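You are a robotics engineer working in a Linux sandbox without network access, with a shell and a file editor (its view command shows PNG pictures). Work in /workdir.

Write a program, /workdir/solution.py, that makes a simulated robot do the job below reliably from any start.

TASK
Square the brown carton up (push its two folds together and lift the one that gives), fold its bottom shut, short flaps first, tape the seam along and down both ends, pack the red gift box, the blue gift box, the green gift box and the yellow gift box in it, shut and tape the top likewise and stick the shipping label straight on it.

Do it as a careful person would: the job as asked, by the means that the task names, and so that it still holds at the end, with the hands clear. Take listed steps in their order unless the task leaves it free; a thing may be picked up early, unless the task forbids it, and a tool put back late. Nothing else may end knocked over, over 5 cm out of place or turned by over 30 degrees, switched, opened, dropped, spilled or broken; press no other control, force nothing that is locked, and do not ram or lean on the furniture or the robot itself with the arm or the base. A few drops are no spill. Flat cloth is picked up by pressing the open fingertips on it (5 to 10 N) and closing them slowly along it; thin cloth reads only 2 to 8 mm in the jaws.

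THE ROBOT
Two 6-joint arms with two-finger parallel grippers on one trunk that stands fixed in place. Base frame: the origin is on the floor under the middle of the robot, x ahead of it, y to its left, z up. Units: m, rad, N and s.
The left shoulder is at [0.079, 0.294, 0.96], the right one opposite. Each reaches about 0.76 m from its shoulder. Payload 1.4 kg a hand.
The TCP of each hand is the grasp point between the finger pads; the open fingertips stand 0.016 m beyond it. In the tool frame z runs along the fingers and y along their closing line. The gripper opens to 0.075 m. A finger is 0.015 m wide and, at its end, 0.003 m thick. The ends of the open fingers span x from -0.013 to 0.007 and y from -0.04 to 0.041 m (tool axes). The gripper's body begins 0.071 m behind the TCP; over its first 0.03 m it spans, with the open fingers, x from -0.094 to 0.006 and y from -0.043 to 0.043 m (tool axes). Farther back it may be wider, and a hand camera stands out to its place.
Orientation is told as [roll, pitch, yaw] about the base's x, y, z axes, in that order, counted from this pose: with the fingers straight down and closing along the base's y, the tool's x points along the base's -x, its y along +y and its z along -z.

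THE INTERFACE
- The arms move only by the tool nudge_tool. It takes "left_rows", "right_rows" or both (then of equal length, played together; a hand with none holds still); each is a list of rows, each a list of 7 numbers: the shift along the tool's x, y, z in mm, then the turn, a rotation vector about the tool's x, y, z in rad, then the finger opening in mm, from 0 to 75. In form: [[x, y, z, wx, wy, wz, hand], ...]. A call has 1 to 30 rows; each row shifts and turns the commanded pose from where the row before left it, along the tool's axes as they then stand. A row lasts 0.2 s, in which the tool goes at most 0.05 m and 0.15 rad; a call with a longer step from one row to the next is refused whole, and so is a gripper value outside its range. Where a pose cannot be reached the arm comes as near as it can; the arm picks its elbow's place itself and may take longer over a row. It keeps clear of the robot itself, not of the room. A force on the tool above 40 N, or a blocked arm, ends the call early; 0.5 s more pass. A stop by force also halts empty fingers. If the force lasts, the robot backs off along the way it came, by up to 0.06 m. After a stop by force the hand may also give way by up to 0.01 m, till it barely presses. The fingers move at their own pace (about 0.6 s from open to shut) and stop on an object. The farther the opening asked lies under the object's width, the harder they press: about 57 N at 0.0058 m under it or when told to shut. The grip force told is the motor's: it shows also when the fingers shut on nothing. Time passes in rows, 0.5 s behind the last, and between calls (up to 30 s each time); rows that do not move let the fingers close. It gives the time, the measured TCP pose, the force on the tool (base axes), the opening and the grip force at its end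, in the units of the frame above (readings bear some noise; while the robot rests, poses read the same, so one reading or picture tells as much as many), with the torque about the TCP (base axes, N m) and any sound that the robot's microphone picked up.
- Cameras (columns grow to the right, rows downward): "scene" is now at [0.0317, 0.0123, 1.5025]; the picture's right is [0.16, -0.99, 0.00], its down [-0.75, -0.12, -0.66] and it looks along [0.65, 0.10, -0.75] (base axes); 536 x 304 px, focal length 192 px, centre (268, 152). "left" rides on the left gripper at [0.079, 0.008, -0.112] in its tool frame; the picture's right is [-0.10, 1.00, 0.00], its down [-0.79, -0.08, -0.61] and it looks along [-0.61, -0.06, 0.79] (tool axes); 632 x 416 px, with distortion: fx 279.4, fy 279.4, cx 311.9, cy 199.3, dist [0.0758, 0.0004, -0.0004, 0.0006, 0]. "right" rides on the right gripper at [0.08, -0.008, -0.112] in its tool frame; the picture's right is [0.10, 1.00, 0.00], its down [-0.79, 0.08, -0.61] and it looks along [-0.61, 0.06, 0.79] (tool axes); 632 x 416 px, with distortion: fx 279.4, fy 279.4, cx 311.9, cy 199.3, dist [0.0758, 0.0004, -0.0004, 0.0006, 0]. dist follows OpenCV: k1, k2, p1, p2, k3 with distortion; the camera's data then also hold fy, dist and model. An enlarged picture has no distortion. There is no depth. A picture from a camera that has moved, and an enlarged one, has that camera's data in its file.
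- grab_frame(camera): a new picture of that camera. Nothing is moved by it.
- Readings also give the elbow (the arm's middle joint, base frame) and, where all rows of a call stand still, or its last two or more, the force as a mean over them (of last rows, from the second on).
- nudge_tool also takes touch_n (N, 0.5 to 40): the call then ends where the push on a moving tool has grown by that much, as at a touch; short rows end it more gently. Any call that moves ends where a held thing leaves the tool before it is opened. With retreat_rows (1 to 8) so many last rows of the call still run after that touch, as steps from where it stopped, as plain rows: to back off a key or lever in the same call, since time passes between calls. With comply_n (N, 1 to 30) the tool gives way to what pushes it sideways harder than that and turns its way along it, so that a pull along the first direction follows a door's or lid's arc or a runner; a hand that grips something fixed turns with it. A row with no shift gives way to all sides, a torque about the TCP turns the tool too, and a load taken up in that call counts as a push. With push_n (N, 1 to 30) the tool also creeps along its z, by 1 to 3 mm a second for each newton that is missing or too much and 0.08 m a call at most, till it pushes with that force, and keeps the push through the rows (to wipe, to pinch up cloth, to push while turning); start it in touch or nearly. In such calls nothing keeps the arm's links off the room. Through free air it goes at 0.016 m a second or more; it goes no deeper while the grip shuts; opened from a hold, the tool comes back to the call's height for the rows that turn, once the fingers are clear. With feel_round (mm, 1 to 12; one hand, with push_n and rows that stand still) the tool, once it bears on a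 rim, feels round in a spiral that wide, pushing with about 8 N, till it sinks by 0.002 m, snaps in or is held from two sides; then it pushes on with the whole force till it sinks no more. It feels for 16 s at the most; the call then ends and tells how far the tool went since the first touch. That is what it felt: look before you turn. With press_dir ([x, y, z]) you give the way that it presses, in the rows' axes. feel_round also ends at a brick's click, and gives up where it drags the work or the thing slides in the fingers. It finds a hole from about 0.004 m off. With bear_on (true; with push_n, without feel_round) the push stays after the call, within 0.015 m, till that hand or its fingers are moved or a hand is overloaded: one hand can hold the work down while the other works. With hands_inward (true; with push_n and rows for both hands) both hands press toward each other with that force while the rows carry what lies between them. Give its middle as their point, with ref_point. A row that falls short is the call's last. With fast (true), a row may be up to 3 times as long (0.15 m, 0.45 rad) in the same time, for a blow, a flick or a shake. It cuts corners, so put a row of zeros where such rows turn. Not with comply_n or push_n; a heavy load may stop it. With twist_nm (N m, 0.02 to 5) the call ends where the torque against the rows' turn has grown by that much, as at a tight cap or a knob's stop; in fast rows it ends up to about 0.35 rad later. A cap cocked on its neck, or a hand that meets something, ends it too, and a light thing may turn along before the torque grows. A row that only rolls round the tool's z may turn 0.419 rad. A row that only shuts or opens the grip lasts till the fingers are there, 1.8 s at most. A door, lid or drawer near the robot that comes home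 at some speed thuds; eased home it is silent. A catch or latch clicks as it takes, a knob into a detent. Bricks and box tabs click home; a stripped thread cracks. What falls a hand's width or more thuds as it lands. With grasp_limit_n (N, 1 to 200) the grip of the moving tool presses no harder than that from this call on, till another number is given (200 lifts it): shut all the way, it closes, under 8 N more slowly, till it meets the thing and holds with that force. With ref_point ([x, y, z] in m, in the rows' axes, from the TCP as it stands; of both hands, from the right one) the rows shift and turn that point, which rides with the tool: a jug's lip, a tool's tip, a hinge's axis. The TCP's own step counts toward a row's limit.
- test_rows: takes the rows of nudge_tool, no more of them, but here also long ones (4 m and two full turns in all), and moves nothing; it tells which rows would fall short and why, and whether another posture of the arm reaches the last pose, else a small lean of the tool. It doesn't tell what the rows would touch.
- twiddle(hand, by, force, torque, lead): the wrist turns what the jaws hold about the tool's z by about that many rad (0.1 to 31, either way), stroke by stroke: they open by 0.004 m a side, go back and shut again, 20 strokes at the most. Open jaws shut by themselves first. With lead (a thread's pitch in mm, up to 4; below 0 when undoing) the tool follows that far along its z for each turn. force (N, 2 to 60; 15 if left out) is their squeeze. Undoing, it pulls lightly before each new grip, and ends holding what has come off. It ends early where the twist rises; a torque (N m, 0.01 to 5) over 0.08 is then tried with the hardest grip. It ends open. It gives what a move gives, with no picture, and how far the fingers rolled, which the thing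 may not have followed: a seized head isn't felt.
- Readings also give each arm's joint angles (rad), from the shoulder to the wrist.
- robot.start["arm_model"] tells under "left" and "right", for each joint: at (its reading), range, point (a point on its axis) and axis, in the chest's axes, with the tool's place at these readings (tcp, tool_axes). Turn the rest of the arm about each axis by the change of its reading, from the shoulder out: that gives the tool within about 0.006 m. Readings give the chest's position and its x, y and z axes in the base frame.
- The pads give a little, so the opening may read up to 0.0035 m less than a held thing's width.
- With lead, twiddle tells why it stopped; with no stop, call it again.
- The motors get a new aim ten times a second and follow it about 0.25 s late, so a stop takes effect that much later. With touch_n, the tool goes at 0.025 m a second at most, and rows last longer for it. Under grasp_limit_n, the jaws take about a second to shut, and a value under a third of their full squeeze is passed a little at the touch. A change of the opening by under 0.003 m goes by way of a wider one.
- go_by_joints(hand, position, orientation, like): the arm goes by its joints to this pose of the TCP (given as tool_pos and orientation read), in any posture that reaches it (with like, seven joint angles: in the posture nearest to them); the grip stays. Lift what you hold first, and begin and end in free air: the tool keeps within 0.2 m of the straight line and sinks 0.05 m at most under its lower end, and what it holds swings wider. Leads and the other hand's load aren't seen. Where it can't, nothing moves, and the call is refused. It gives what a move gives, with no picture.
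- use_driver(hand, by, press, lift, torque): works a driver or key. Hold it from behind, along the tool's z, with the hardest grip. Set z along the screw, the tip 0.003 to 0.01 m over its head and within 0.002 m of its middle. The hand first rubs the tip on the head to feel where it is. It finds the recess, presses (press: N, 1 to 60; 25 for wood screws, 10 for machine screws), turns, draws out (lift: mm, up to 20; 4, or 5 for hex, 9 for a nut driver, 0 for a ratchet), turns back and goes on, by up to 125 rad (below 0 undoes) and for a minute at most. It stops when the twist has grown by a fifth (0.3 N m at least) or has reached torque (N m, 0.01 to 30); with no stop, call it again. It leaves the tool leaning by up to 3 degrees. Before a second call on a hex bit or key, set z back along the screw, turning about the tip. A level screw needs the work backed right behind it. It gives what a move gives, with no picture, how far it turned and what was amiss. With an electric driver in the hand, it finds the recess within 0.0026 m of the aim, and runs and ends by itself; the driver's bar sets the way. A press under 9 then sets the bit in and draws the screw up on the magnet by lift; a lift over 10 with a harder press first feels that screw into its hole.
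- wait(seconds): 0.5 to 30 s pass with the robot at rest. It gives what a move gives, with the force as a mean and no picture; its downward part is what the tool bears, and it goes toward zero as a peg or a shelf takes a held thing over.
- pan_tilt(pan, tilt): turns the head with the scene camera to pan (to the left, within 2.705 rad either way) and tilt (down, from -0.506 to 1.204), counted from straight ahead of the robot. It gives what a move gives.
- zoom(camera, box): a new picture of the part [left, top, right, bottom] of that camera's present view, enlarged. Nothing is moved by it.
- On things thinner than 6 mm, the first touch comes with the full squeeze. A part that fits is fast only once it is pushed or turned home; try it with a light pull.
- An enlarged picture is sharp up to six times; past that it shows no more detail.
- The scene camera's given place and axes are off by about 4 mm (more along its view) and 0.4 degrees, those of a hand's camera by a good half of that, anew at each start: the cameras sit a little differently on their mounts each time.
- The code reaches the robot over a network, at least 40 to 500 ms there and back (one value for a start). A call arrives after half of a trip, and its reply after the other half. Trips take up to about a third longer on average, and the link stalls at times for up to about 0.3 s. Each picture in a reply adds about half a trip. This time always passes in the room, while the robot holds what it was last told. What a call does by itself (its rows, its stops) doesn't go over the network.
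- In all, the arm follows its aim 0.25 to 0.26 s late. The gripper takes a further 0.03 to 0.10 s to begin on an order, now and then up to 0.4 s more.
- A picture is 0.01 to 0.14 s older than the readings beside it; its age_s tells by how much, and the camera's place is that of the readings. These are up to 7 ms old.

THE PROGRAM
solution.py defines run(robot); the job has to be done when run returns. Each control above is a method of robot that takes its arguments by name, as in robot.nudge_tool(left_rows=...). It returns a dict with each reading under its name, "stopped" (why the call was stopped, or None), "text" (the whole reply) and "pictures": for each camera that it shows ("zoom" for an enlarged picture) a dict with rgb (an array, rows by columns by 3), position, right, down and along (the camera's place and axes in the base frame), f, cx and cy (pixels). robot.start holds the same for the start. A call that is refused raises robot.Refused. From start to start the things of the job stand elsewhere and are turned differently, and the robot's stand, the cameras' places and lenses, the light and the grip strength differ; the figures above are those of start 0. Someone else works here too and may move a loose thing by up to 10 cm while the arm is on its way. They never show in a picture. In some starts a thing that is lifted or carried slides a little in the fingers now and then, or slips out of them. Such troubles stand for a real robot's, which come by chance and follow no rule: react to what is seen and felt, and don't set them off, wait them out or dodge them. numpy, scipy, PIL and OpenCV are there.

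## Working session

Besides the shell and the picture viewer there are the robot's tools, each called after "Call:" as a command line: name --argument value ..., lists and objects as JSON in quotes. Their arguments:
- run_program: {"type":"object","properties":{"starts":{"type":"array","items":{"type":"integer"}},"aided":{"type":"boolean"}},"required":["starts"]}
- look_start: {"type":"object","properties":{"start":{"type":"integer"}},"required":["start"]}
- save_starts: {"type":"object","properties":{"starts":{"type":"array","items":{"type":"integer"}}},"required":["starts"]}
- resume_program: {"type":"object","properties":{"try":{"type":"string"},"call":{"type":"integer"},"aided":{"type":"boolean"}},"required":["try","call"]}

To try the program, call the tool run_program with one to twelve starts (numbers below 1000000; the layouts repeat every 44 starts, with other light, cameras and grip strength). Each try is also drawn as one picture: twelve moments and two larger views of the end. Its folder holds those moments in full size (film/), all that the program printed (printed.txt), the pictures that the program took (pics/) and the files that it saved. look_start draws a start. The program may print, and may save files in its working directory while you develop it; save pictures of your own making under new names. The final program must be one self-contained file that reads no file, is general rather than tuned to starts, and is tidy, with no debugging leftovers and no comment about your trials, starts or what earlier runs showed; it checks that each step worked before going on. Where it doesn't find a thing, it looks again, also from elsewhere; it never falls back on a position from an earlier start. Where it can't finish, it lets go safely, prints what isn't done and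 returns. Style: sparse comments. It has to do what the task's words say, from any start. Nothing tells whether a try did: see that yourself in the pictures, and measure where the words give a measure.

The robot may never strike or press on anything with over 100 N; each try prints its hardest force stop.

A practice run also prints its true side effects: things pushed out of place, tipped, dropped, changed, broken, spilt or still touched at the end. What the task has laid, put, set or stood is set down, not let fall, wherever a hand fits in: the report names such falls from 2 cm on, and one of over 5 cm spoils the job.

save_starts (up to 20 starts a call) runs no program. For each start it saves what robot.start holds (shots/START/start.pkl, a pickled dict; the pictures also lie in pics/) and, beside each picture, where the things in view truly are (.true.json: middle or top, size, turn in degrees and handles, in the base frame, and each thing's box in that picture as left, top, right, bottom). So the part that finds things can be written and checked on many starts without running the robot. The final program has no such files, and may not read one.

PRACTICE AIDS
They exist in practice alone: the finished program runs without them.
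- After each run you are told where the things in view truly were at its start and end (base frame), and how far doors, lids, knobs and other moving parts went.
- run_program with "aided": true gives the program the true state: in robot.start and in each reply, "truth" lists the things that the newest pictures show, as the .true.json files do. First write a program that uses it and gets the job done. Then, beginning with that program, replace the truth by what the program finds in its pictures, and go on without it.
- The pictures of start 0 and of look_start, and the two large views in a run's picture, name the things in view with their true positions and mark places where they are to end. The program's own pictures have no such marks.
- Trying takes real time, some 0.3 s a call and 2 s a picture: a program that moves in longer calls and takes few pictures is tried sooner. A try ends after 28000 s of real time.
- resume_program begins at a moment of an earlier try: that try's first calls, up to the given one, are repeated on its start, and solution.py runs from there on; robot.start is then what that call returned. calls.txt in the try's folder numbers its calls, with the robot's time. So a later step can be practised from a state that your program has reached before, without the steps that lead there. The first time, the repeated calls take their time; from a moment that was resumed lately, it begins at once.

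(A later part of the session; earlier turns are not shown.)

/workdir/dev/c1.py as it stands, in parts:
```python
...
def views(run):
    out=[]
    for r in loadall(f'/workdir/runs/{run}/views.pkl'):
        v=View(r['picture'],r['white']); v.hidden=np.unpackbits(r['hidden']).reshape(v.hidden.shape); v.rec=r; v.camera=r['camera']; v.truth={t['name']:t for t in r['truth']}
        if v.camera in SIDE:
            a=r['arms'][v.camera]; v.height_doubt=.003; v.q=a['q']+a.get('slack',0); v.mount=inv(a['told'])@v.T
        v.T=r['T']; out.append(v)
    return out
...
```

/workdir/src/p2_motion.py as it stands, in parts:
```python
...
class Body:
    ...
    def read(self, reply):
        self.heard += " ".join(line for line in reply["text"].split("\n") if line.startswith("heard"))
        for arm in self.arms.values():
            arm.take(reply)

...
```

View /workdir/runs/064_start33/film.png

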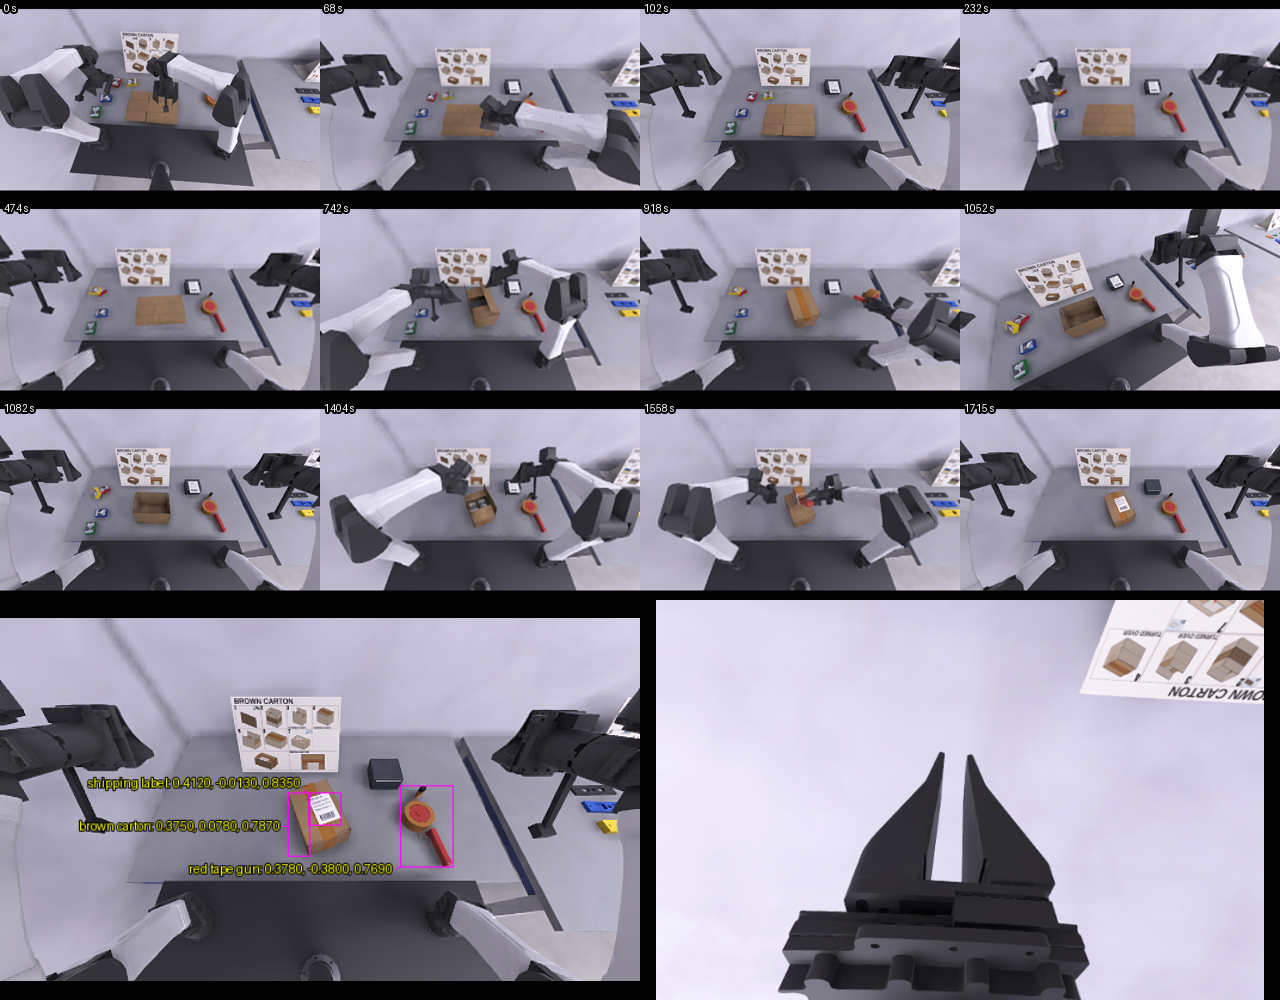

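```bash
cd /workdir; cat src/p6_gifts.py
```

```text
# ---------------------------------------------------------------- gift boxes

def hold_of(pitch, along=0.0, roll=0.0, flip=0):
    return pose(R=rot(Z, flip)) @ tip([along, 0, 0.003], rot(X, roll) @ rot(Y, pitch) @ DOWN)


# Pitch and place of the hold, and the berth along and across the carton, that leave room for the hand and its camera.
BERTHS = {"red": ((-20, -0.012), 0.063, 1), "blue": ((-20, -0.012), 0.063, -1),
          "green": ((5, 0.02), -0.032, 1), "yellow": ((5, 0.02), -0.032, -1)}
HOLDS = sorted(itertools.product(range(-40, 41, 10), (0, -0.018, 0.018), (0, -8, 8, -15, 15), (0, 180)),
               key=lambda h: abs(h[0] + 8) + 1500 * abs(h[1]) + 4 * abs(h[2]))
FINGER_ROOM = grid((-0.045, 0.045), (-0.06, 0.06), count=6)
CARRY = TABLE + 0.085


class Packer(Bench):
    def fits_hand(self, hand, colour, jaw=75, overhang=0.0):
        if self.left.margin(hand, shifted(hand, 0.05 * Z + 0.01 * unit(hand[:3, 3] - SHOULDER["left"]))) < 0.05:
            return False
        spheres = arm_balls("left", hand, jaw)
        return (min(spheres[:, 2] - spheres[:, 3]) > TABLE + 0.002 and max(spheres[:, 1] + spheres[:, 3]) < self.wall + overhang
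                and room(spheres, self.things(colour) + self.carton()[1:]) > 0.002)

    def packing_hold(self, colour, T):
        holds = ((*BERTHS[colour][0], roll, flip) for roll in (0, -6, 6) for flip in (0, 180))
        return next((hold for hold in holds if self.fits_hand(T @ hold_of(*hold), colour)), None)

    def ready(self, colour, T):
        return apply(T, GIFT_BLOCK)[:, 1].min() > self.place[1, 3] + 0.28 and self.packing_hold(colour, T) is not None

    def free_spots(self, colour):
        """Places at the left of the table where a gift box may wait, the outermost first."""
        xs = np.arange(max(0.28, self.front + 0.06), 0.55, 0.015)
        ys = np.arange(min(0.52, self.wall - 0.075), self.place[1, 3] + 0.31, -0.015)
        others = self.things(colour) + self.carton()
        fingers = [apply(T, FINGER_ROOM) for c, T in self.gifts.items() if c != colour]
        spots = sorted(itertools.product(xs, ys, (0, -30, -60, -90)), key=lambda s: -abs(s[0] - xs.mean()) - 0.7 * s[1] - s[2] / 2000)
        for x, y, yaw in spots:
            T = level(x, y, TABLE + GIFT[2] / 2, yaw)
            if (room(apply(T, FINGER_ROOM), others) > 0.008 and all(room(f, [apply(T, GIFT_BLOCK)]) > 0.004 for f in fingers)
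                    and all(self.ready(colour, slid(T, d)) for d in ((0.008, 0.008, 0), (0, -0.008, 0)))):
                yield T

    def shifting_hold(self, colour, T, spot=None):
        return next((hold for overhang in (0, 0.025) for hold in HOLDS if self.fits_hand(T @ hold_of(*hold), colour, 75, overhang)
                     and (spot is None or self.fits_hand(spot @ hold_of(*hold[:2]), colour))), None)

    def travel_height(self):
        return TABLE + 0.12 if self.box is None else np.max(self.carton(), (0, 1))[2] + 0.075

    def pick(self, colour, choose):
        """Takes a gift box up with the hold that choose gives for it. Gives that hold, or None."""
        T, arm = self.gifts[colour], self.left
        if (hold := choose(T)) is None:
            return None
        self.hop(self.travel_height(), left=arm.eased(shifted(T @ hold_of(*hold), 0.07 * Z), 0.03), jaw=75, rest=2, grasp_limit_n=200)
        seen = gift_in(self.eyes.look("left"), colour, where=lambda other: apart(other, T)[0] < 0.06)
        seen = self.find_gift(colour) if seen is None else seen
        seen = self.gifts[colour] = level(*seen[:3, 3], yaw_of(T) + wrap(yaw_of(seen) - yaw_of(T), 180))
        hand = seen @ hold_of(*hold)
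        if not within(seen, T, 0.018, 8) or apart(arm.goal, hand)[0] > 0.1:
            return None
        self.move(left=shifted(hand, 0.03 * Z), speed=0.08, exact=True)
        self.settle("left")
        self.move(left=hand, speed=0.04, exact=True)
        self.picked_at = hand
        if arm.miss[2] < 0.006:
            self.grip("left", 0, grasp_limit_n=35)
        if not self.holds_gift():
            self.grip("left", 75, grasp_limit_n=200)
        self.move(left=arm.eased(raised(hand, CARRY), 0.03), speed=0.08)
        return hold if self.holds_gift() else None

    def holds_gift(self):
        return self.left.jaw < 48 < self.left.width < 62

    def put(self, hand):
        self.move(left=hand, speed=0.04)
        self.move(left=shifted(hand, -0.002 * Z), speed=0.02, push={"left": -2 * Z}, rest=2)
        self.move(left=raised(hand, self.left.at[2, 3]), exact=True)
        self.open_slowly("left", (50, 54, 58, 62, 68, 75))
        self.move(left=shifted(hand, 0.04 * Z), speed=0.06, grasp_limit_n=200)

    def shift(self, colour):
        """Sets a gift box on a free spot. Tells whether there was a way to try."""
        for spot in itertools.islice(self.free_spots(colour), 0, 24, 4):
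            if apart(spot, self.gifts[colour])[0] < 0.025 and self.ready(colour, self.gifts[colour]):
                break
            if self.shifting_hold(colour, self.gifts[colour], spot):
                hold = self.pick(colour, lambda T: self.shifting_hold(colour, T, spot))
                if hold:
                    hand = spot @ hold_of(*hold[:2])
                    self.hop(CARRY if self.box is None else self.travel_height(), left=raised(hand, CARRY), speed=0.12)
                    if self.holds_gift():
                        self.put(hand)
                        self.gifts[colour] = spot
                self.park()
                self.find_gift(colour)
                return True
        return False

    def pull(self, colour):
        """Draws a gift box nearer with the fingers hooked over its far edge, or as near to that as they reach. Tells whether there was a way to try."""
        T, others = self.gifts[colour], self.things(colour) + self.carton()
        x, y, _ = T[:3, 3] - SHOULDER["left"]
        if np.hypot(x, y) < 0.48 or self.shifting_hold(colour, T):
            return False
        heading = deg(np.arctan2(y, x))
        twist = wrap(heading - yaw_of(T), 180)
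        away = vec(cos(heading), sin(heading), 0)
        edge = max(apply(T, GIFT / 2 * [(1, 0, 1), (-1, 0, 1), (0, 1, 1), (0, -1, 1)]), key=lambda p: unit((p - T[:3, 3])[:2]) @ away[:2])
        hooks = (pose(edge - short * (away + Z / 4), rot(Z, heading) @ rot(Y, -lean)) @ tip([0.005 if spin else 0.01, 0, -0.016], rot(Z, spin) @ DOWN)
                 for short in (0, 0.007, 0.015, 0.025, 0.04, 0.055) for lean in range(30, 71, 5) for spin in (0, -90, 90))
        hook = next((H for H in hooks if self.fits_hand(H, colour, 0, 0.02) and self.left.margin(H @ pose(0.008 * Z)) > 0.03), None)
        for length, aside in itertools.product((0.14, 0.1, 0.07, 0.04), np.sign(twist) * vec(15, 0, 35, -20) if hook is not None else ()):
            way = [-s * length * vec(cos(heading + aside), sin(heading + aside), 0) for s in np.linspace(0.25, 1, 4)]
            if self.left.margin(shifted(hook, way[-1])) > 0.03 and all(
                    room(apply(T, FINGER_ROOM * [0.9, 0.5, 1]) + d, others) > 0.008 and self.fits_hand(shifted(hook, d), colour, 0, 0.02) for d in way):
                self.hop(self.travel_height(), left=shifted(hook, 0.03 * Z), jaw=0, exact=True)
                self.move(left=hook, speed=0.03, exact=True)
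                self.move(left=[shifted(hook, d) for d in way], speed=0.04, push={"left": -Z})
                self.gifts[colour] = shifted(T, way[-1])
                self.park("left")
                self.find_gift(colour)
                return True
        return False

    def clear_gifts(self):
        for _ in range(16):
            waiting = sorted((c for c in self.gifts if not self.ready(c, self.gifts[c])), key=lambda c: -self.gifts[c][1, 3])
            in_the_way = (c for c in sorted(self.gifts, key=lambda c: -self.gifts[c][1, 3]) if c not in waiting and any(
                apart(self.gifts[c], self.gifts[w])[0] < 0.14 or self.shifting_hold(w, self.gifts[w]) for w in waiting))
            if not (any(map(self.shift, waiting)) or any(map(self.pull, waiting)) or any(map(self.shift, in_the_way))):
                return

    def floor(self):
        return level(*self.box[:2, 3], TABLE + 2 * BOARD + GIFT[2] / 2, wrap(yaw_of(self.box) + 90, 180) - 90)

    def stow(self, colour, hold):
        """Sets the held gift box down in its berth. Tells whether it was held that far and stayed there."""
        _, along, wall = BERTHS[colour]
        hand = lambda share, up: self.floor() @ pose([along, share * wall * 0.04, up], rot(X, share * wall * 12)) @ hold_of(*hold[:2])
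        over, between = (self.left.eased(hand(0, up), 0.05) for up in (0.19, 0.12))
        self.left.bear(1.5)
        self.hop(self.travel_height(), left=over, speed=0.15, exact=True)
        self.confirm_box()
        if self.holds_gift():
            self.move(left=[between, hand(0.3, 0.08)], speed=0.06)
        for share in (1, 1.12, 1.24) if self.holds_gift() else ():
            self.move(left=hand(share, 0.048), speed=0.04, exact=True)
            self.move(left=hand(share, 0.008), speed=0.03, exact=True)
            if self.left.miss[2] < 0.009:
                break
        self.left.bear()
        if set_down := self.holds_gift():
            self.open_slowly("left", (50, 54, 58, 62))
            self.move(left=self.left.goal @ pose(-0.03 * Z), speed=0.04)
            self.move(left=[hand(0.3, 0.065), between], jaw=40)
            if self.holds_gift():
                raise Trouble(f"the {colour} gift box stays in the fingers")
        self.hop(self.travel_height(), left=over, jaw=75, grasp_limit_n=200)
        return set_down

    def seen_inside(self, colour):
        self.hop(self.travel_height(), left=self.left.eased(self.floor() @ tip([0, 0, 0.19], DOWN)), jaw=75, rest=2)
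        view = self.eyes.look("left")
        inside = view.cover([apply(self.box, block((-0.105, -0.07, -0.02), (0.105, 0.07, 0.02)))])
        return np.sum(view.tint("whole faint " + colour) & inside) > 300

    def pack(self, colour):
        for _ in range(6):
            self.park()
            self.find_box()
            if not self.packing_hold(colour, self.find_gift(colour)):
                self.clear_gifts()
            hold = self.pick(colour, lambda T: self.packing_hold(colour, T))
            if hold and (self.stow(colour, hold) or self.seen_inside(colour)):
                del self.gifts[colour]
                return
        raise Trouble(f"the {colour} gift box does not go into the carton")
```

```bash
cd /workdir; cat src/p5_job.py; cat src/p9_job.py; cat dev/debug.py; cat dev/n.sh dev/s.sh dev/st.py; ls; ls tries 2>/dev/null | tail -20
```

```text
# ---------------------------------------------------------------- the bench

PARK = both(lambda s: pose([0.33, 0.36 * SIDE[s], 1.17], rot(Y, -60) @ DOWN))
WORK_AREA = np.concatenate([grid((-0.122, 0.122), (-0.185, 0.185), 0.03), grid((-0.03, 0.06), (-0.27, -0.185), 0.03)])


class Bench(Body):
    """The robot with what it knows of the things on the table."""

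    def __init__(self, robot):
        super().__init__(robot)
        self.eyes = Eyes(robot, self)
        self.flat = self.box = self.gun = self.home = self.label = self.place = self.picked_at = None
        self.gun_out = self.label_out = False
        self.gifts, self.leaflet = {}, []
        self.upper, self.lower, self.opening, self.skew = OPEN, OPEN, 0, 0

    def carton(self):
        return [apply(self.flat, FLAT_BLOCK)] if self.box is None else list(apply(self.box, carton_parts(self.upper, self.lower)))

    def fittings(self):
        return [*apply(self.gun, GUN_BLOCKS), apply(self.label, FEEDER), *self.leaflet]

    def things(self, but=None):
        return self.fittings() + [apply(T, GIFT_BLOCK) for colour, T in self.gifts.items() if colour != but]

    def park(self, *sides):
        away = {s: PARK[s] for s in sides or [s for s, arm in self.arms.items() if not arm.push.any()] if apart(self.arms[s].goal, PARK[s])[0] > 0.03}
        if away:
            self.hop(TABLE + (0.15 if self.box is None else 0.3), **away)

    def find(self, name, finder, colour, z, size, last=None):
        """Looks where a thing was, then at each patch of its colour, then again with the head turned."""
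        found = None if last is None else finder(self.eyes.zoom(last[:3, 3], size))
        for pan in (0, 0.45, -0.45):
            if found is None:
                self.park()
                self.eyes.face(pan)
                spots = [p for p in (blob.mean(0) for blob in self.eyes.scene.blobs(colour, z)) if near_robot(p)]
                found = next((T for p in spots[:6] if (T := finder(self.eyes.zoom(p, size))) is not None), None)
                if pan:
                    self.eyes.face()
        if found is None:
            raise Trouble(f"the {name} is not to be seen")
        return found

    def find_flat(self):
        self.flat = self.find("carton", flat_in, "card", TABLE, 0.23, self.flat)
        return self.flat

    def find_gun(self):
        self.gun = self.find("tape gun", gun_in, "red", GUN_HEIGHT, 0.21, self.gun)
        if self.home is None or not self.gun_out and apart(self.gun, self.home)[0] > 0.035:
            self.home = self.gun

    def find_label(self):
        self.label = self.find("label", label_in, "paper", LABEL_HEIGHT, 0.1, self.label)

    def find_gift(self, colour):
        finder = lambda view: gift_in(view, colour, where=lambda T: room(T[None, :3, 3], apply(self.gun, GUN_BLOCKS)) > 0.01)
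        self.gifts[colour] = self.find(colour + " gift box", finder, "whole " + colour, TABLE + 0.016, 0.07, self.gifts.get(colour))
        return self.gifts[colour]

    def find_tube(self):
        self.park()
        self.flat, self.opening = self.find("carton", lambda view: tube_in(view, self.flat), "card", TABLE + 0.06, 0.27, shifted(self.flat, 0.06 * Z))
        self.box = self.flat @ lying(self.opening) if self.opening > 12 else None

    def find_box(self, *other_ways, hands_free=True):
        finder = lambda view: carton_in(view, [self.box, *other_ways], self.upper, self.lower)
        found = finder(self.eyes.zoom(self.carton(), 0.03)) or finder(self.eyes.zoom(self.carton(), 0.13))
        if found is None and hands_free:
            found = self.find("carton", finder, "card", self.box[2, 3], 0.27)
        if found is not None:
            self.box, self.upper = found[0], np.where(self.upper < 60, found[1], self.upper)
        return found is not None

    def confirm_box(self):
        """A last look, with the hands already near."""
        found = carton_in(self.eyes.zoom(self.carton(), 0.1), [self.box], self.upper, self.lower)
        if found is not None and not within(found[0], self.box, 0.016, 8):
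            raise Trouble("the carton is no longer where it was")

    def survey(self):
        self.find_flat()
        self.flat = self.eyes.calibrate_head(self.eyes.zoom(apply(self.flat, FLAT)), self.flat)
        for arm, other in ((self.left, self.right), (self.right, self.left)):
            if not any(self.calibrate(arm, other) for _ in range(3)):
                raise Trouble(f"the {arm.side} hand's camera does not agree with the head's")
        self.find_gun()
        self.find_label()
        for colour in COLOURS:
            self.find_gift(colour)
        self.leaflet = leaflet_in(self.eyes.scene, self.things() + self.carton())
        self.front, self.wall = table_edges_in(self.eyes.scene, np.array([T[:3, 3] for T in self.gifts.values()]))
        self.choose_place()

    def calibrate(self, arm, other):
        flat, views = self.flat, []
        for T in viewpoints(arm, flat[:3, 3], arm_balls(other.side, other.at, 75)):
            self.swing(**{arm.side: T}, rest=2)
            views.append(self.eyes.look(arm.side))
        self.park(arm.side)
        return apart(flat, self.find_flat())[0] < 0.004 and self.eyes.calibrate_arm(arm, views, flat)

    def choose_place(self):
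        """Where the carton is opened. The gun counts for little here, as it can be laid aside."""
        def cost(T):
            lack = lambda blocks, wanted: 10 * max(0, wanted - room(apply(T, WORK_AREA), blocks))
            return (1.5 * abs(T[0, 3] - 0.42) + abs(T[1, 3] + 0.07) + min(0.095, lack(apply(self.gun, GUN_BLOCKS), 0.025))
                    + max(lack([apply(self.label, FEEDER)], 0.025), lack(self.leaflet, 0.05)))

        self.place = min((level(x, y, TABLE, 0) for x in np.arange(0.37, 0.44, 0.01) for y in np.arange(-0.09, 0.1, 0.01)), key=cost)


# ---------------------------------------------------------------- the job

class Job(Labeller):
    def steps(self):
        def closing(end, bend):
            return [(f"fold the {end}'s short flaps", lambda: self.crease_short_flaps(bend)),
                    (f"turn the {end}'s seam toward the robot", self.turn_along),
                    (f"fold the {end}'s long flaps", self.fold_long_flaps),
                    (f"tape the {end}", self.tape_seam),
                    (f"lay the tape gun down after the {end}", self.rest_gun)]

        return [("find the things", self.survey), ("make room", self.make_room), ("square the carton", self.square),
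                ("stand it bottom up", self.turn_bottom_up), *closing("bottom", 148),
                ("turn the carton over", self.turn_over), ("turn it across", self.turn_across),
                *((f"pack the {colour} gift box", lambda colour=colour: self.pack(colour)) for colour in COLOURS),
                *closing("top", 130), ("lay the label on", self.lay_label), ("press the label down", self.press_label),
                ("put the tape gun back", self.put_gun_back)]

    def make_room(self):
        self.rest_gun()
        self.clear_gifts()

    def withdraw(self):
        """Sets down what the hands hold, other than the label, and takes them out of the way."""
        if self.holds_gun():
            self.lift_gun_off()
            self.rest_gun()
        free = [s for s, busy in zip(SIDE, (self.holds_gift(), self.label_out)) if not busy]
        for s in free:
            arm = self.arms[s]
            arm.bear()
            arm.goal = arm.at
            self.move(**{s: arm.goal}, jaw=np.clip(arm.width + 15, 15, 75), rest=2, grasp_limit_n=200)
        low = [s for s in free if self.arms[s].goal[2, 3] < TABLE + 0.28]
        if low:
            self.move(**{s: self.arms[s].eased(shifted(self.arms[s].goal @ pose(-0.03 * Z), 0.03 * Z)) for s in low}, speed=0.05)
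        if free:
            self.park(*free)
        if self.holds_gift():
            self.hop(self.travel_height(), left=raised(self.picked_at, CARRY), speed=0.12)
            self.left.bear()
            self.put(self.picked_at)
        self.park(*SIDE)

    def attempt(self, name, step, tries=4):
        for again in range(tries):
            try:
                if again:
                    self.withdraw()
                    if self.box is not None:
                        self.find_box()
                step()
                return True
            except Exception as trouble:
                print(f"Could not {name}: {trouble}.")
        return False


def run(robot):
    job = Job(robot)
    steps = job.steps()
    while steps and job.attempt(*steps[0]):
        steps.pop(0)
    if steps:
        job.attempt("let go", job.withdraw, 1)
        print("Not done:", "; ".join(name for name, _ in steps))
    else:
        print("The carton is packed, taped and labelled.")


# ================================================================ development only
import pickle, os, inspect, copy, time as _time
np.set_printoptions(precision=4, suppress=True, linewidth=170)
def note(*a):
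    with open('notes.txt', 'a') as f: print(*a, file=f)
def dump(name, o):
    with open(name, 'ab') as f: pickle.dump(o, f)
def fm(v, k=1000): return '(' + ' '.join(f'{x * k:.0f}' for x in v) + ')'
def caller():
    skip = {'hop', 'open_slowly', 'rub', 'carry', 'lift', 'send', 'move', 'swing', 'settle', 'grip', 'caller', 'call', '_send', '_view', 'look', 'zoom', 'view', '<lambda>', '<dictcomp>', 'both'}
    f = inspect.currentframe()
    while f.f_code.co_name in skip: f = f.f_back
    return f'{f.f_code.co_name}:{f.f_lineno}'
def true_box(truth):
    T = {t['name'].replace('brown carton', '').strip(): t for t in truth}
    W = dict(left=vec(-.1118, 0, 0), right=vec(.1118, 0, 0), front=vec(0, .0767, 0), back=vec(0, -.0767, 0))
    P, Q = [], []
    for n, w in W.items():
        k = '' if n == 'front' else n + ' wall'
        if k in T: P.append(w); Q.append(T[k]['centre'])
        for e, s in (('top', 1), ('bottom', -1)):
            if f'{n} {e} flap' in T: P.append(w + s * Z * (.042 if w[0] else .0455)); Q.append(T[f'{n} {e} flap']['pivot'])
    if len(P) < 3: return None
    P, Q = np.array(P), np.array(Q)
    if np.linalg.svd(P - P.mean(0))[1][1] < .01: return None
    R = Rotation.align_vectors(Q - Q.mean(0), P - P.mean(0))[0].as_matrix()
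    return pose(Q.mean(0) - R @ P.mean(0), R)
def brief(truth):
    B = true_box(truth); T = {t['name'].replace('brown carton ', ''): t for t in truth}
    o = '' if B is None else f'B{fm(B[:3, 3])} y{wrap(yaw_of(B) - 30, 180) + 30 if abs(B[2, 0]) < .7 else wrap(deg(np.arctan2(B[1, 2], B[0, 2])), 180):.0f} t{deg(np.arccos(np.clip(B[2, 2], -1, 1))):.0f}'
    w = [T[k]['now'] for k in ('left wall', 'right wall') if k in T]
    if w: o += f' w{w[0]:.0f}'
    for e in ('bottom', 'top'):
        a = [T.get(f'{n} {e} flap') for n in ('left', 'right', 'front', 'back')]
        if any(t and abs(t['now']) > 2 for t in a): o += f' {e[0]}[' + ' '.join(f"{t['now']:.0f}" if t else '-' for t in a) + ']'
    return o
class Spy:
    def __init__(s, robot):
        s._r = robot; s.start = robot.start; s.Refused = robot.Refused; s.last = robot.start; s.calls = 0; s.time = robot.start.get('time', 0)
    def __getattr__(s, n):
        def call(**k):
            r = getattr(s._r, n)(**k); s.calls += 1; s.last = r; s.time = r.get('time', s.time)
            for l in r['text'].split('\n') if n in ('nudge_tool', 'wait') else ():
                if l and not l.startswith(('time', 'left_', 'right_', 'chest', 'head', 'left joints allow', 'right joints allow', 'stops so far', 'heard')): note('   >', l[:200])
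            return r
        return call
    truth = property(lambda s: {t['name']: t for t in s.last.get('truth', [])})
SPY = None
def spy(robot):
    global SPY
    SPY = Spy(robot); return SPY
class _P(pickle.Pickler):
    def persistent_id(s, o):
        if o is SPY: return 'SPY'
        if isinstance(o, type) and globals().get(o.__name__) is o and o.__name__ != 'Rotation': return o.__name__
class _U(pickle.Unpickler):
    def persistent_load(s, n): return globals()[n]
def save_state(job, k):
    r = SPY.wait(seconds=0.5)
    with open(f"state_{r['time']:.2f}_{r['left_tool_pos'][0]:.3f}.pkl", 'wb') as f: _P(f).dump((k, SPY.calls, job))
def load_state(start):
    import glob
    f = sorted(glob.glob(f"/workdir/runs/*/state_*.pkl"), key=lambda f: (round(abs(float(f[:-4].split('_')[-2]) - start['time']) + 50 * abs(float(f[:-4].split('_')[-1]) - start['left_tool_pos'][0]), 2), -os.path.getmtime(f)))[0]
    k, SPY.calls, job = _U(open(f, 'rb')).load(); note('resumed', f, start['time'])
    return k, job
def run(robot, upto=99):
    robot = spy(robot)
    first, job = load_state(robot.start) if robot.start['time'] > 1 else (0, Job(robot))
    first = FIRST or first
    for k, (name, step) in list(enumerate(job.steps()))[first:UPTO]:
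        if k > first: save_state(job, k)
        note(f'== {k} {name} @{SPY.calls} {SPY.time:.0f}s')
        def noted():
            try: step()
            except Exception as e:
                import traceback
                note('FAILED', name, repr(e), ' '.join(f'{f.name}:{f.lineno}' for f in traceback.extract_tb(e.__traceback__)[1:])); job.eyes.zoom(vec(.43, 0, .8), .25); raise
        if not job.attempt(name, noted, TRIES): job.attempt("let go", job.withdraw, 1); print('GAVE UP at', k); return
    if UPTO > first: save_state(job, min(UPTO, len(job.steps())))
    note(f'== end @{SPY.calls} {SPY.time:.0f}s'); after(job)
TRIES = 3
UPTO, FIRST = 99, 0
def after(job): pass
def _patch():
    send, view = Body.send, Eyes.view
    def _send(self, rows, **o):
        ok = send(self, rows, **o); out = []
        for s in rows:
            a = self.arms[s]
            out.append(f"{s[0]}{fm(a.end)} e{fm(a.end - apply(a.goal, a.push_at))} F{fm(a.force, 1)} w{a.width:.0f}")
        t = SPY.last.get('truth', []); c = caller()
        if self.right.weight > 3 and 'right' in rows and ('roller' in c or c.startswith(('inch', 'press_t'))):
            G = inv(self.seam()) @ self.right.at @ inv(self.hold); g, s = true_gun(t), true_seam(t)
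            out = [f"{fm(apply(G, ROLLER))} p{deg(np.arctan2(-G[2, 0], -G[0, 0])):.0f} d{fm(self.drag, 10)} T" + (fm(apply(inv(s) @ g, ROLLER)) if g is not None and s is not None else '')]
        if c.startswith('stow') and (B := true_box(t)) is not None:
            F = level(*B[:2, 3], .763, wrap(yaw_of(B) + 90, 180) - 90)
            out += [k['name'][0] + fm(apply(inv(F), k['centre'])) + f"t{k['tilt']}" for k in t if k['name'].endswith('gift box') and not k['name'].startswith('goal') and norm((k['centre'] - B[:3, 3])[:2]) < .13]
        h = [l[7:] for l in SPY.last['text'].split('\n') if l.startswith('heard')]
        note(f' #{SPY.calls} {c}', ' '.join(out), brief(t), *h)
        dump('moves.pkl', dict(call=SPY.calls, time=SPY.time, by=caller(), arms={s: dict(a.__dict__) for s, a in self.arms.items()}, truth=SPY.last.get('truth', []), rows=rows))
        return ok
    def _view(self, picture, camera):
        v = view(self, picture, camera)
        dump('views.pkl', dict(call=SPY.calls, by=caller(), camera=camera, picture=picture, white=self.white[camera], T=v.T, hidden=np.packbits(v.hidden), arms={s: dict(a.__dict__) for s, a in self.body.arms.items()}, truth=SPY.last.get('truth', [])))
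        return v
    Body.send, Eyes.view = _send, _view
_patch()
def after(job): job.eyes.look('left')
_fb=Bench.find_box
def fb(s,*a,**k):
    ok=_fb(s,*a,**k); T=true_box(SPY.last.get('truth',[]))
    note('   box',ok,fm(s.box[:3,3]),f'{yaw_of(s.box):.0f} ',fm(s.upper,1) if ok else '','|',brief(SPY.last.get('truth',[]))); return ok
Bench.find_box=fb
_f=Bench.find
def ff(s,name,*a,**k):
    T=_f(s,name,*a,**k)
    if isinstance(T,np.ndarray): note('   found',name,fm(T[:3,3]),f'{yaw_of(T):.0f}')
    return T
Bench.find=ff
def true_gun(truth):
    g={t['name']:t for t in truth}.get('red tape gun')
    if g:
        c=np.array(g['centre']); z=vec(sin(g['yaw'])*sin(g['tilt']),-cos(g['yaw'])*sin(g['tilt']),cos(g['tilt']))
        d=c-g['handles'][0]; up=deg(np.arcsin(d[2]/norm(d)))-10.8*sin(g['tilt']); x=vec(cos(g['yaw'])*cos(up),sin(g['yaw'])*cos(up),sin(up))
        side=unit(np.cross(x,Z)); k=np.clip(cos(g['tilt'])/cos(up),-1,1)
        return pose(c,axes(side*np.sqrt(1-k*k)+np.cross(side,x)*k,x))
def true_seam(truth):
    B=true_box(truth)
    return None if B is None else level(*B[:2,3],B[2,3]+.04725,wrap(yaw_of(B)-30,180)+210)
_sg=Taper.see_gun
def sg(s):
    _sg(s); s.eyes.look('right'); note('   hold',fm(apply(s.hold,FINGERTIP)),f'{deg(np.arctan2(s.hold[0,2],-s.hold[2,2])):.0f}')
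Taper.see_gun=sg
_pl=Labeller.press_label
def pl(job):
    try: _pl(job)
    finally:
        job.eyes.look(); l=SPY.truth.get('shipping label'); S=true_seam(SPY.last.get('truth',[]))
        if l and S is not None: note('  ## label',fm(apply(inv(S),l['centre'])),'yaw',round(wrap(l['yaw']+90-yaw_of(S),180)),l['tilt'],l['foot_top_z'])
Labeller.press_label=pl
_ft=Bench.find_tube
def ft(s): _ft(s); note('   tube',fm(s.flat[:3,3]),f'{yaw_of(s.flat):.0f} open {s.opening:.0f} |',brief(SPY.last.get('truth',[])))
Bench.find_tube=ft
_take = Arm.take
def _take2(s, r): _take(s, r); s.force = np.array(r[s.side + "_wrist_force"])
Arm.take = _take2
# n.sh from-pattern [to-pattern] [run]
cd /workdir; R=$(ls -d runs/${3:-*}* | tail -1); sed -n "/${1:-.}/,/${2:-NEVER}/p" $R/notes.txt | grep -v "${X:-NEVER}" | sed 's/ t\[[-0-9 ]*\]\($\| [a-z]\)/&/; s/t180 //; s/run_roller/run/; s/fly_roller/fly/' | cut -c1-${W:-170}
# summary of a multi-start run
cd /workdir; for d in $(ls -d runs/$1_* | sort -V); do echo "$(basename $d): $(grep '^==' $d/notes.txt | tail -1)"; grep -E "FAILED|## label|   > (stopped|.* out of reach)" $d/notes.txt | cut -c1-${W:-210} | sed 's/^/     /'; done
exec(open('/workdir/dev/c1.py').read())
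import glob
class _U(pickle.Unpickler):
    def persistent_load(s,n): return globals().get(n)
def state(run,step):
    for f in glob.glob(f'/workdir/runs/{run}/state_*.pkl'):
        k,c,j=_U(open(f,'rb')).load()
        if k==step: return j
dev
m.png
m2.png
pics
runs
shots
solution.py
src
src_bak_047
src_bak_055
src_bak_059
src_bak_063
start0
```

```bash
cd /workdir; W=150 bash dev/n.sh "== 1 " "== 2 " 064_start33 | head -90; ls runs/064_start33; cat dev/c1.py | head -60
```

```text
== 1 make room @67 104s
 #68 pick:1060 l(535 264 827) e(-0 2 -2) F(-2 -0 1) w75 
 #70 pick:1067 l(528 263 789) e(-3 -1 -3) F(2 0 -0) w75 
 #71 pick:1068 l(528 264 788) e(-3 -0 -4) F(0 -1 0) w75 
 #72 pick:1068 l(529 264 788) e(-2 -0 -4) F(1 -0 -0) w75 
 #73 pick:1069 l(527 264 759) e(-3 -0 -3) F(-2 -1 -0) w75 
 #74 pick:1072 l(527 264 759) e(-3 -0 -3) F(-0 1 -0) w56 
 #75 pick:1075 l(530 264 807) e(-1 -0 -2) F(1 1 -2) w56 
 #76 shift:1097 l(546 516 799) e(-4 -4 -10) F(7 0 -1) w56 
 #77 put:1082 l(558 528 790) e(8 8 31) F(-3 -2 10) w56 
 #78 put:1083 l(557 528 789) e(7 8 32) F(-5 -4 13) w56 
 #79 put:1084 l(552 525 790) e(2 5 2) F(-1 -0 1) w56 
 #80 put:1085 l(550 521 789) e(0 1 0) F(-4 -0 1) w75 
 #81 put:1086 l(548 521 793) e(-2 1 -6) F(-1 0 -1) w75 
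 #82 park:919 l(347 359 1163) e(2 -1 -2) F(1 0 0) w75 
   found yellow gift box (582 545 756) 89
 #84 pick:1060 l(584 546 825) e(2 1 -4) F(-0 -1 2) w75 
 #86 park:919 l(346 359 1167) e(1 -1 2) F(0 -1 -1) w75 
   found yellow gift box (582 546 756) -91
 #88 pick:1060 l(584 546 826) e(2 0 -3) F(0 -1 1) w75 
 #90 park:919 l(348 360 1165) e(3 0 1) F(0 -1 -2) w75 
   found yellow gift box (582 545 756) 89
 #92 pick:1060 l(583 547 826) e(1 2 -3) F(-4 -1 1) w75 
 #94 park:919 l(345 361 1166) e(-0 1 2) F(-0 -1 -3) w75 
   found yellow gift box (582 545 756) 89
 #96 pick:1060 l(582 545 822) e(1 -0 -7) F(-4 -2 0) w75 
 #98 park:919 l(346 360 1167) e(1 -0 3) F(-0 -1 -2) w75 
   found yellow gift box (582 546 756) -91
 #100 pick:1060 l(583 546 826) e(1 1 -3) F(-0 -1 1) w75 
 #102 park:919 l(347 360 1165) e(1 0 0) F(1 -1 -3) w75 
   found yellow gift box (582 546 756) 89
 #104 pick:1060 l(580 546 824) e(-2 1 -5) F(1 -0 1) w75 
 #106 park:919 l(348 361 1166) e(2 1 1) F(1 -0 -2) w75 
   found yellow gift box (582 545 756) -91
 #108 pick:1060 l(584 548 826) e(2 2 -3) F(-1 -0 0) w75 
 #110 park:919 l(347 360 1167) e(2 -0 3) F(1 -0 -2) w75 
   found yellow gift box (582 545 756) -91
 #112 pick:1060 l(585 546 826) e(3 1 -3) F(-2 -2 1) w75 
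 #114 park:919 l(347 359 1166) e(1 -1 1) F(1 -2 -2) w75 
   found yellow gift box (582 546 756) 89
 #116 pick:1060 l(583 548 825) e(1 2 -4) F(-0 -0 1) w75 
 #118 park:919 l(348 360 1167) e(2 0 3) F(1 -1 -2) w75 
   found yellow gift box (582 545 756) 89
 #120 pick:1060 l(585 546 829) e(3 1 -0) F(1 1 1) w75 
 #122 park:919 l(347 360 1168) e(1 -0 4) F(0 -1 -2) w75 
   found yellow gift box (582 545 756) 89
 #124 pick:1060 l(582 545 823) e(0 -0 -6) F(-5 -1 0) w75 
 #126 park:919 l(348 361 1168) e(3 1 3) F(1 -0 -1) w75 
   found yellow gift box (582 546 756) -91
 #128 pick:1060 l(585 546 826) e(3 1 -3) F(-0 -0 1) w75 
 #130 park:919 l(349 360 1166) e(4 -0 2) F(0 -2 -2) w75 
   found yellow gift box (582 546 756) 89
 #132 pick:1060 l(583 544 823) e(1 -2 -6) F(-3 -1 0) w75 
 #134 park:919 l(347 361 1168) e(2 1 4) F(0 0 -2) w75 
   found yellow gift box (582 546 756) 89
 #136 pick:1060 l(584 545 824) e(2 -0 -5) F(-0 -1 0) w75 
 #138 park:919 l(347 360 1168) e(2 -0 3) F(1 -2 -2) w75 
   found yellow gift box (582 546 756) 89
 #140 pick:1060 l(583 546 826) e(2 0 -3) F(1 -0 1) w75 
 #142 park:919 l(349 360 1170) e(3 -0 5) F(1 -1 -1) w75 
   found yellow gift box (582 545 756) 89
== 2 square the carton @144 326s
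calls.txt
film
film.png
moves.pkl
notes.txt
pics
printed.txt
solution.py
state_1019.20_0.346.pkl
state_103.50_0.333.pkl
state_1204.00_0.378.pkl
state_1249.70_0.388.pkl
state_1291.30_0.379.pkl
state_1335.90_0.389.pkl
state_1371.60_0.337.pkl
state_1399.20_0.336.pkl
state_1471.90_0.385.pkl
state_1613.50_0.338.pkl
state_1639.00_0.337.pkl
state_1689.10_0.429.pkl
state_1714.10_0.338.pkl
state_1715.30_0.338.pkl
state_325.80_0.342.pkl
state_612.70_0.347.pkl
state_636.90_0.427.pkl
state_672.80_0.346.pkl
state_699.70_0.346.pkl
state_773.30_0.365.pkl
state_912.90_0.347.pkl
state_939.30_0.346.pkl
state_992.50_0.346.pkl
views.pkl
exec(open('/workdir/dev/lib.py').read())
def views(run):
    out=[]
    for r in loadall(f'/workdir/runs/{run}/views.pkl'):
        v=View(r['picture'],r['white']); v.hidden=np.unpackbits(r['hidden']).reshape(v.hidden.shape); v.rec=r; v.camera=r['camera']; v.truth={t['name']:t for t in r['truth']}
        if v.camera in SIDE:
            a=r['arms'][v.camera]; v.height_doubt=.003; v.q=a['q']+a.get('slack',0); v.mount=inv(a['told'])@v.T
        v.T=r['T']; out.append(v)
    return out
def true_flat(t): return level(*t['centre'][:2],TABLE,t['yaw']+90)@pose([0,-.075,0])
def err(T,t,per=360,dy=0):
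    if T is None: return 'None'
    if t is None: return '?'
    if isinstance(t,dict): t=level(*t['centre'],t['yaw']+dy)
    d=(T-t)[:2,3]*1000; return f'({d[0]:.0f} {d[1]:.0f} {wrap(yaw_of(T)-yaw_of(t),per):.1f})'
```

```bash
cd /workdir; grep -n "def gift_in" -A40 src/p3_vision.py; cat src/p4_eyes.py | head -70
```

```text
# ---------------------------------------------------------------- finding things

def best(fits, least):
    T, share = max(fits, key=lambda found: found[1], default=(None, 0))
    return T if share >= least else None


def near_robot(p):
    return 0.1 < p[0] < 0.9 and abs(p[1]) < 0.75


def flat_in(view):
    """The coarse patches leave out a tape roll that touches the carton in the picture."""
    fits, coarse = [], int(0.16 * view.focal[0]) | 1
    for blob in view.blobs("card", TABLE + 0.008, 15)[:4] + view.blobs("card", TABLE + 0.008, coarse)[:1]:
        T, size = rectangle(blob, TABLE)
        if size[0] > 0.3 and 0.17 < size[1] < 0.4:
            T = slid(T, (0, 0, 90))
            fits.append(fit_on_table(view, {"lit card": FLAT}, T))
    T = best(fits, 0.3)
    if T is None:
        return None

    def slots(T):
        lines = [[(x, y, 0.012) for x in (-0.11, -0.09, -0.07, 0.07, 0.09, 0.11)] for y in np.linspace(0.02, 0.05, 31)]
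        light = sample(view.rgb[..., 0], view.project(apply(T, lines))).mean(1)
        return light.min() / np.median(light)

    return best([fit_on_table(view, {"lit card": FLAT}, min(T, slid(T, (0, 0, 180)), key=slots))], 0.45)


def carton_fits(view, T, parts, spread):
    """Fits of the shape parts(x) on the table near the pose T, each as ((pose, x), share)."""
    def tried(T):
        x, share = fit([(view, "card")], lambda x: [apply(slid(T, x), parts(x[3:]))], vec(0.03, 0.03, 15, *spread), (30, 16, 8, 4))
        return (slid(T, x), x[3:]), share

    fits, expected = [tried(T)], apply(T, parts(np.zeros(len(spread))))
    if fits[0][1] < 0.75:
        z = expected[..., 2].mean()
        for blob, outline in zip(view.blobs("card", z, 15)[:1], patches(view.cover(expected))):
            fits += [tried(slid(T, (*(blob.mean(0) - view.on_level(outline[:, 0], z).mean(0))[:2], a))) for a in (0, -20, 20)]
    return fits


def tube_in(view, flat):
    """The lying carton: the pose that it would have if it were pressed flat, and the angle by which it stands open."""
    fits = []
    for angle in (90, 4, 30, 60):
        if best(fits, 0.8) is None:
            parts = lambda x: apply(lying(angle + x[0]), carton_parts(corner=angle + x[0]))
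            fits += [((T, angle + x[0]), share + 0.07 * (angle == 90)) for (T, x), share in carton_fits(view, flat, parts, [15])]
    return best(fits, 0.6)


def carton_in(view, poses, upper, lower):
    """The squared carton near the best of these poses: its pose and the angles of its upper flaps."""
    parts = lambda x: carton_parts(upper + x[1:], lower, 90 + x[0])
    return best([((found, upper + x[1:]), share) for T in poses for (found, x), share in carton_fits(view, T, parts, (8, 6, 6, 6, 6))], 0.55)


def gift_in(view, colour, floor=TABLE, where=lambda T: True):
    fits = []
    for name in ("whole " + colour, "whole faint " + colour):
        for blob in view.blobs(name, floor + GIFT[2] / 2)[:5]:
            T, size = rectangle(blob, floor + GIFT[2] / 2)
            if 0.05 < size[0] < 0.15 and 0.03 < size[1] < 0.12 and near_robot(T[:3, 3]) and where(T):
                reach = np.clip(0.014 * view.focal[0] / apart(T, view.T)[0], 4, 24)
                fits += [fit_on_table(view, {name: [GIFT_BLOCK]}, slid(T, (0, 0, a)), (reach, reach, reach / 2, 3)) for a in (0, 45, 90, 135)]
```

```bash
cd /workdir; cat dev/lib.py; cat > dev/c26.py <<'E'
exec(open('/workdir/dev/st.py').read())
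V=views('064_start33')
for v in V:
    if 60<v.rec['call']<92: print(v.rec['call'],v.rec['by'],v.camera,v.rgb.shape)
E
python3 dev/c26.py; grep -n "def gift_in" -A75 src/p3_vision.py; ls src; wc -l src/*
```

```text
import glob,pickle,json,os,sys
for _f in sorted(glob.glob('/workdir/src/p*.py')): exec(compile(open(_f).read(),_f,'exec'))
np.set_printoptions(precision=4, suppress=True, linewidth=170)
def stack(ims,cols):
    h=max(i.shape[0] for i in ims); w=max(i.shape[1] for i in ims); rows=(len(ims)+cols-1)//cols
    M=np.zeros((rows*h,cols*w,3),np.uint8)
    for k,i in enumerate(ims): M[k//cols*h:k//cols*h+i.shape[0],k%cols*w:k%cols*w+i.shape[1]]=i
    return M
def loadall(f):
    out=[]
    with open(f,'rb') as h:
        while True:
            try: out.append(pickle.load(h))
            except EOFError: return out
def truth0(n):
    T={}
    for f in glob.glob(f'/workdir/shots/{n}/pics/*.true.json'):
        for t in json.load(open(f))['things']: T[t['name']]=t
    return T
def draw(v,parts=None,k=1,text=None,hid=True):
    im=np.clip(v.rgb[...,::-1],0,255).astype(np.uint8).copy()
    if hid: im[(v.hidden>0)&(cv2.erode(v.hidden,None)==0)]=(255,0,255)
    im=cv2.resize(im,None,fx=k,fy=k,interpolation=cv2.INTER_CUBIC if k>1 else cv2.INTER_AREA)
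    if parts is not None:
        for p in v.outline(parts)[2]: cv2.circle(im,tuple(np.round(p*k-.5).astype(int).tolist()),1,(0,255,0),-1)
    if text: cv2.putText(im,text,(3,12),0,.42,(0,0,0),3); cv2.putText(im,text,(3,12),0,.42,(0,255,255),1)
    return im
def show(ims,cols): cv2.imwrite('/workdir/m.png',stack(ims,cols))
62 face:856 scene (304, 536, 3)
63 <genexpr>:929 scene (304, 536, 3)
65 face:856 scene (304, 536, 3)
66 <genexpr>:929 scene (304, 536, 3)
69 pick:1061 left (416, 632, 3)
83 find:923 scene (304, 536, 3)
85 pick:1061 left (416, 632, 3)
87 find:923 scene (304, 536, 3)
89 pick:1061 left (416, 632, 3)
91 find:923 scene (304, 536, 3)
p1_geometry.py
p2_motion.py
p3_vision.py
p4_eyes.py
p5_job.py
p6_gifts.py
p7_fold.py
p8_tape.py
p8z_label.py
p9_job.py
  216 src/p1_geometry.py
  238 src/p2_motion.py
  210 src/p3_vision.py
  223 src/p4_eyes.py
  115 src/p5_job.py
  182 src/p6_gifts.py
  307 src/p7_fold.py
  287 src/p8_tape.py
   81 src/p8z_label.py
   70 src/p9_job.py
 1929 total
```

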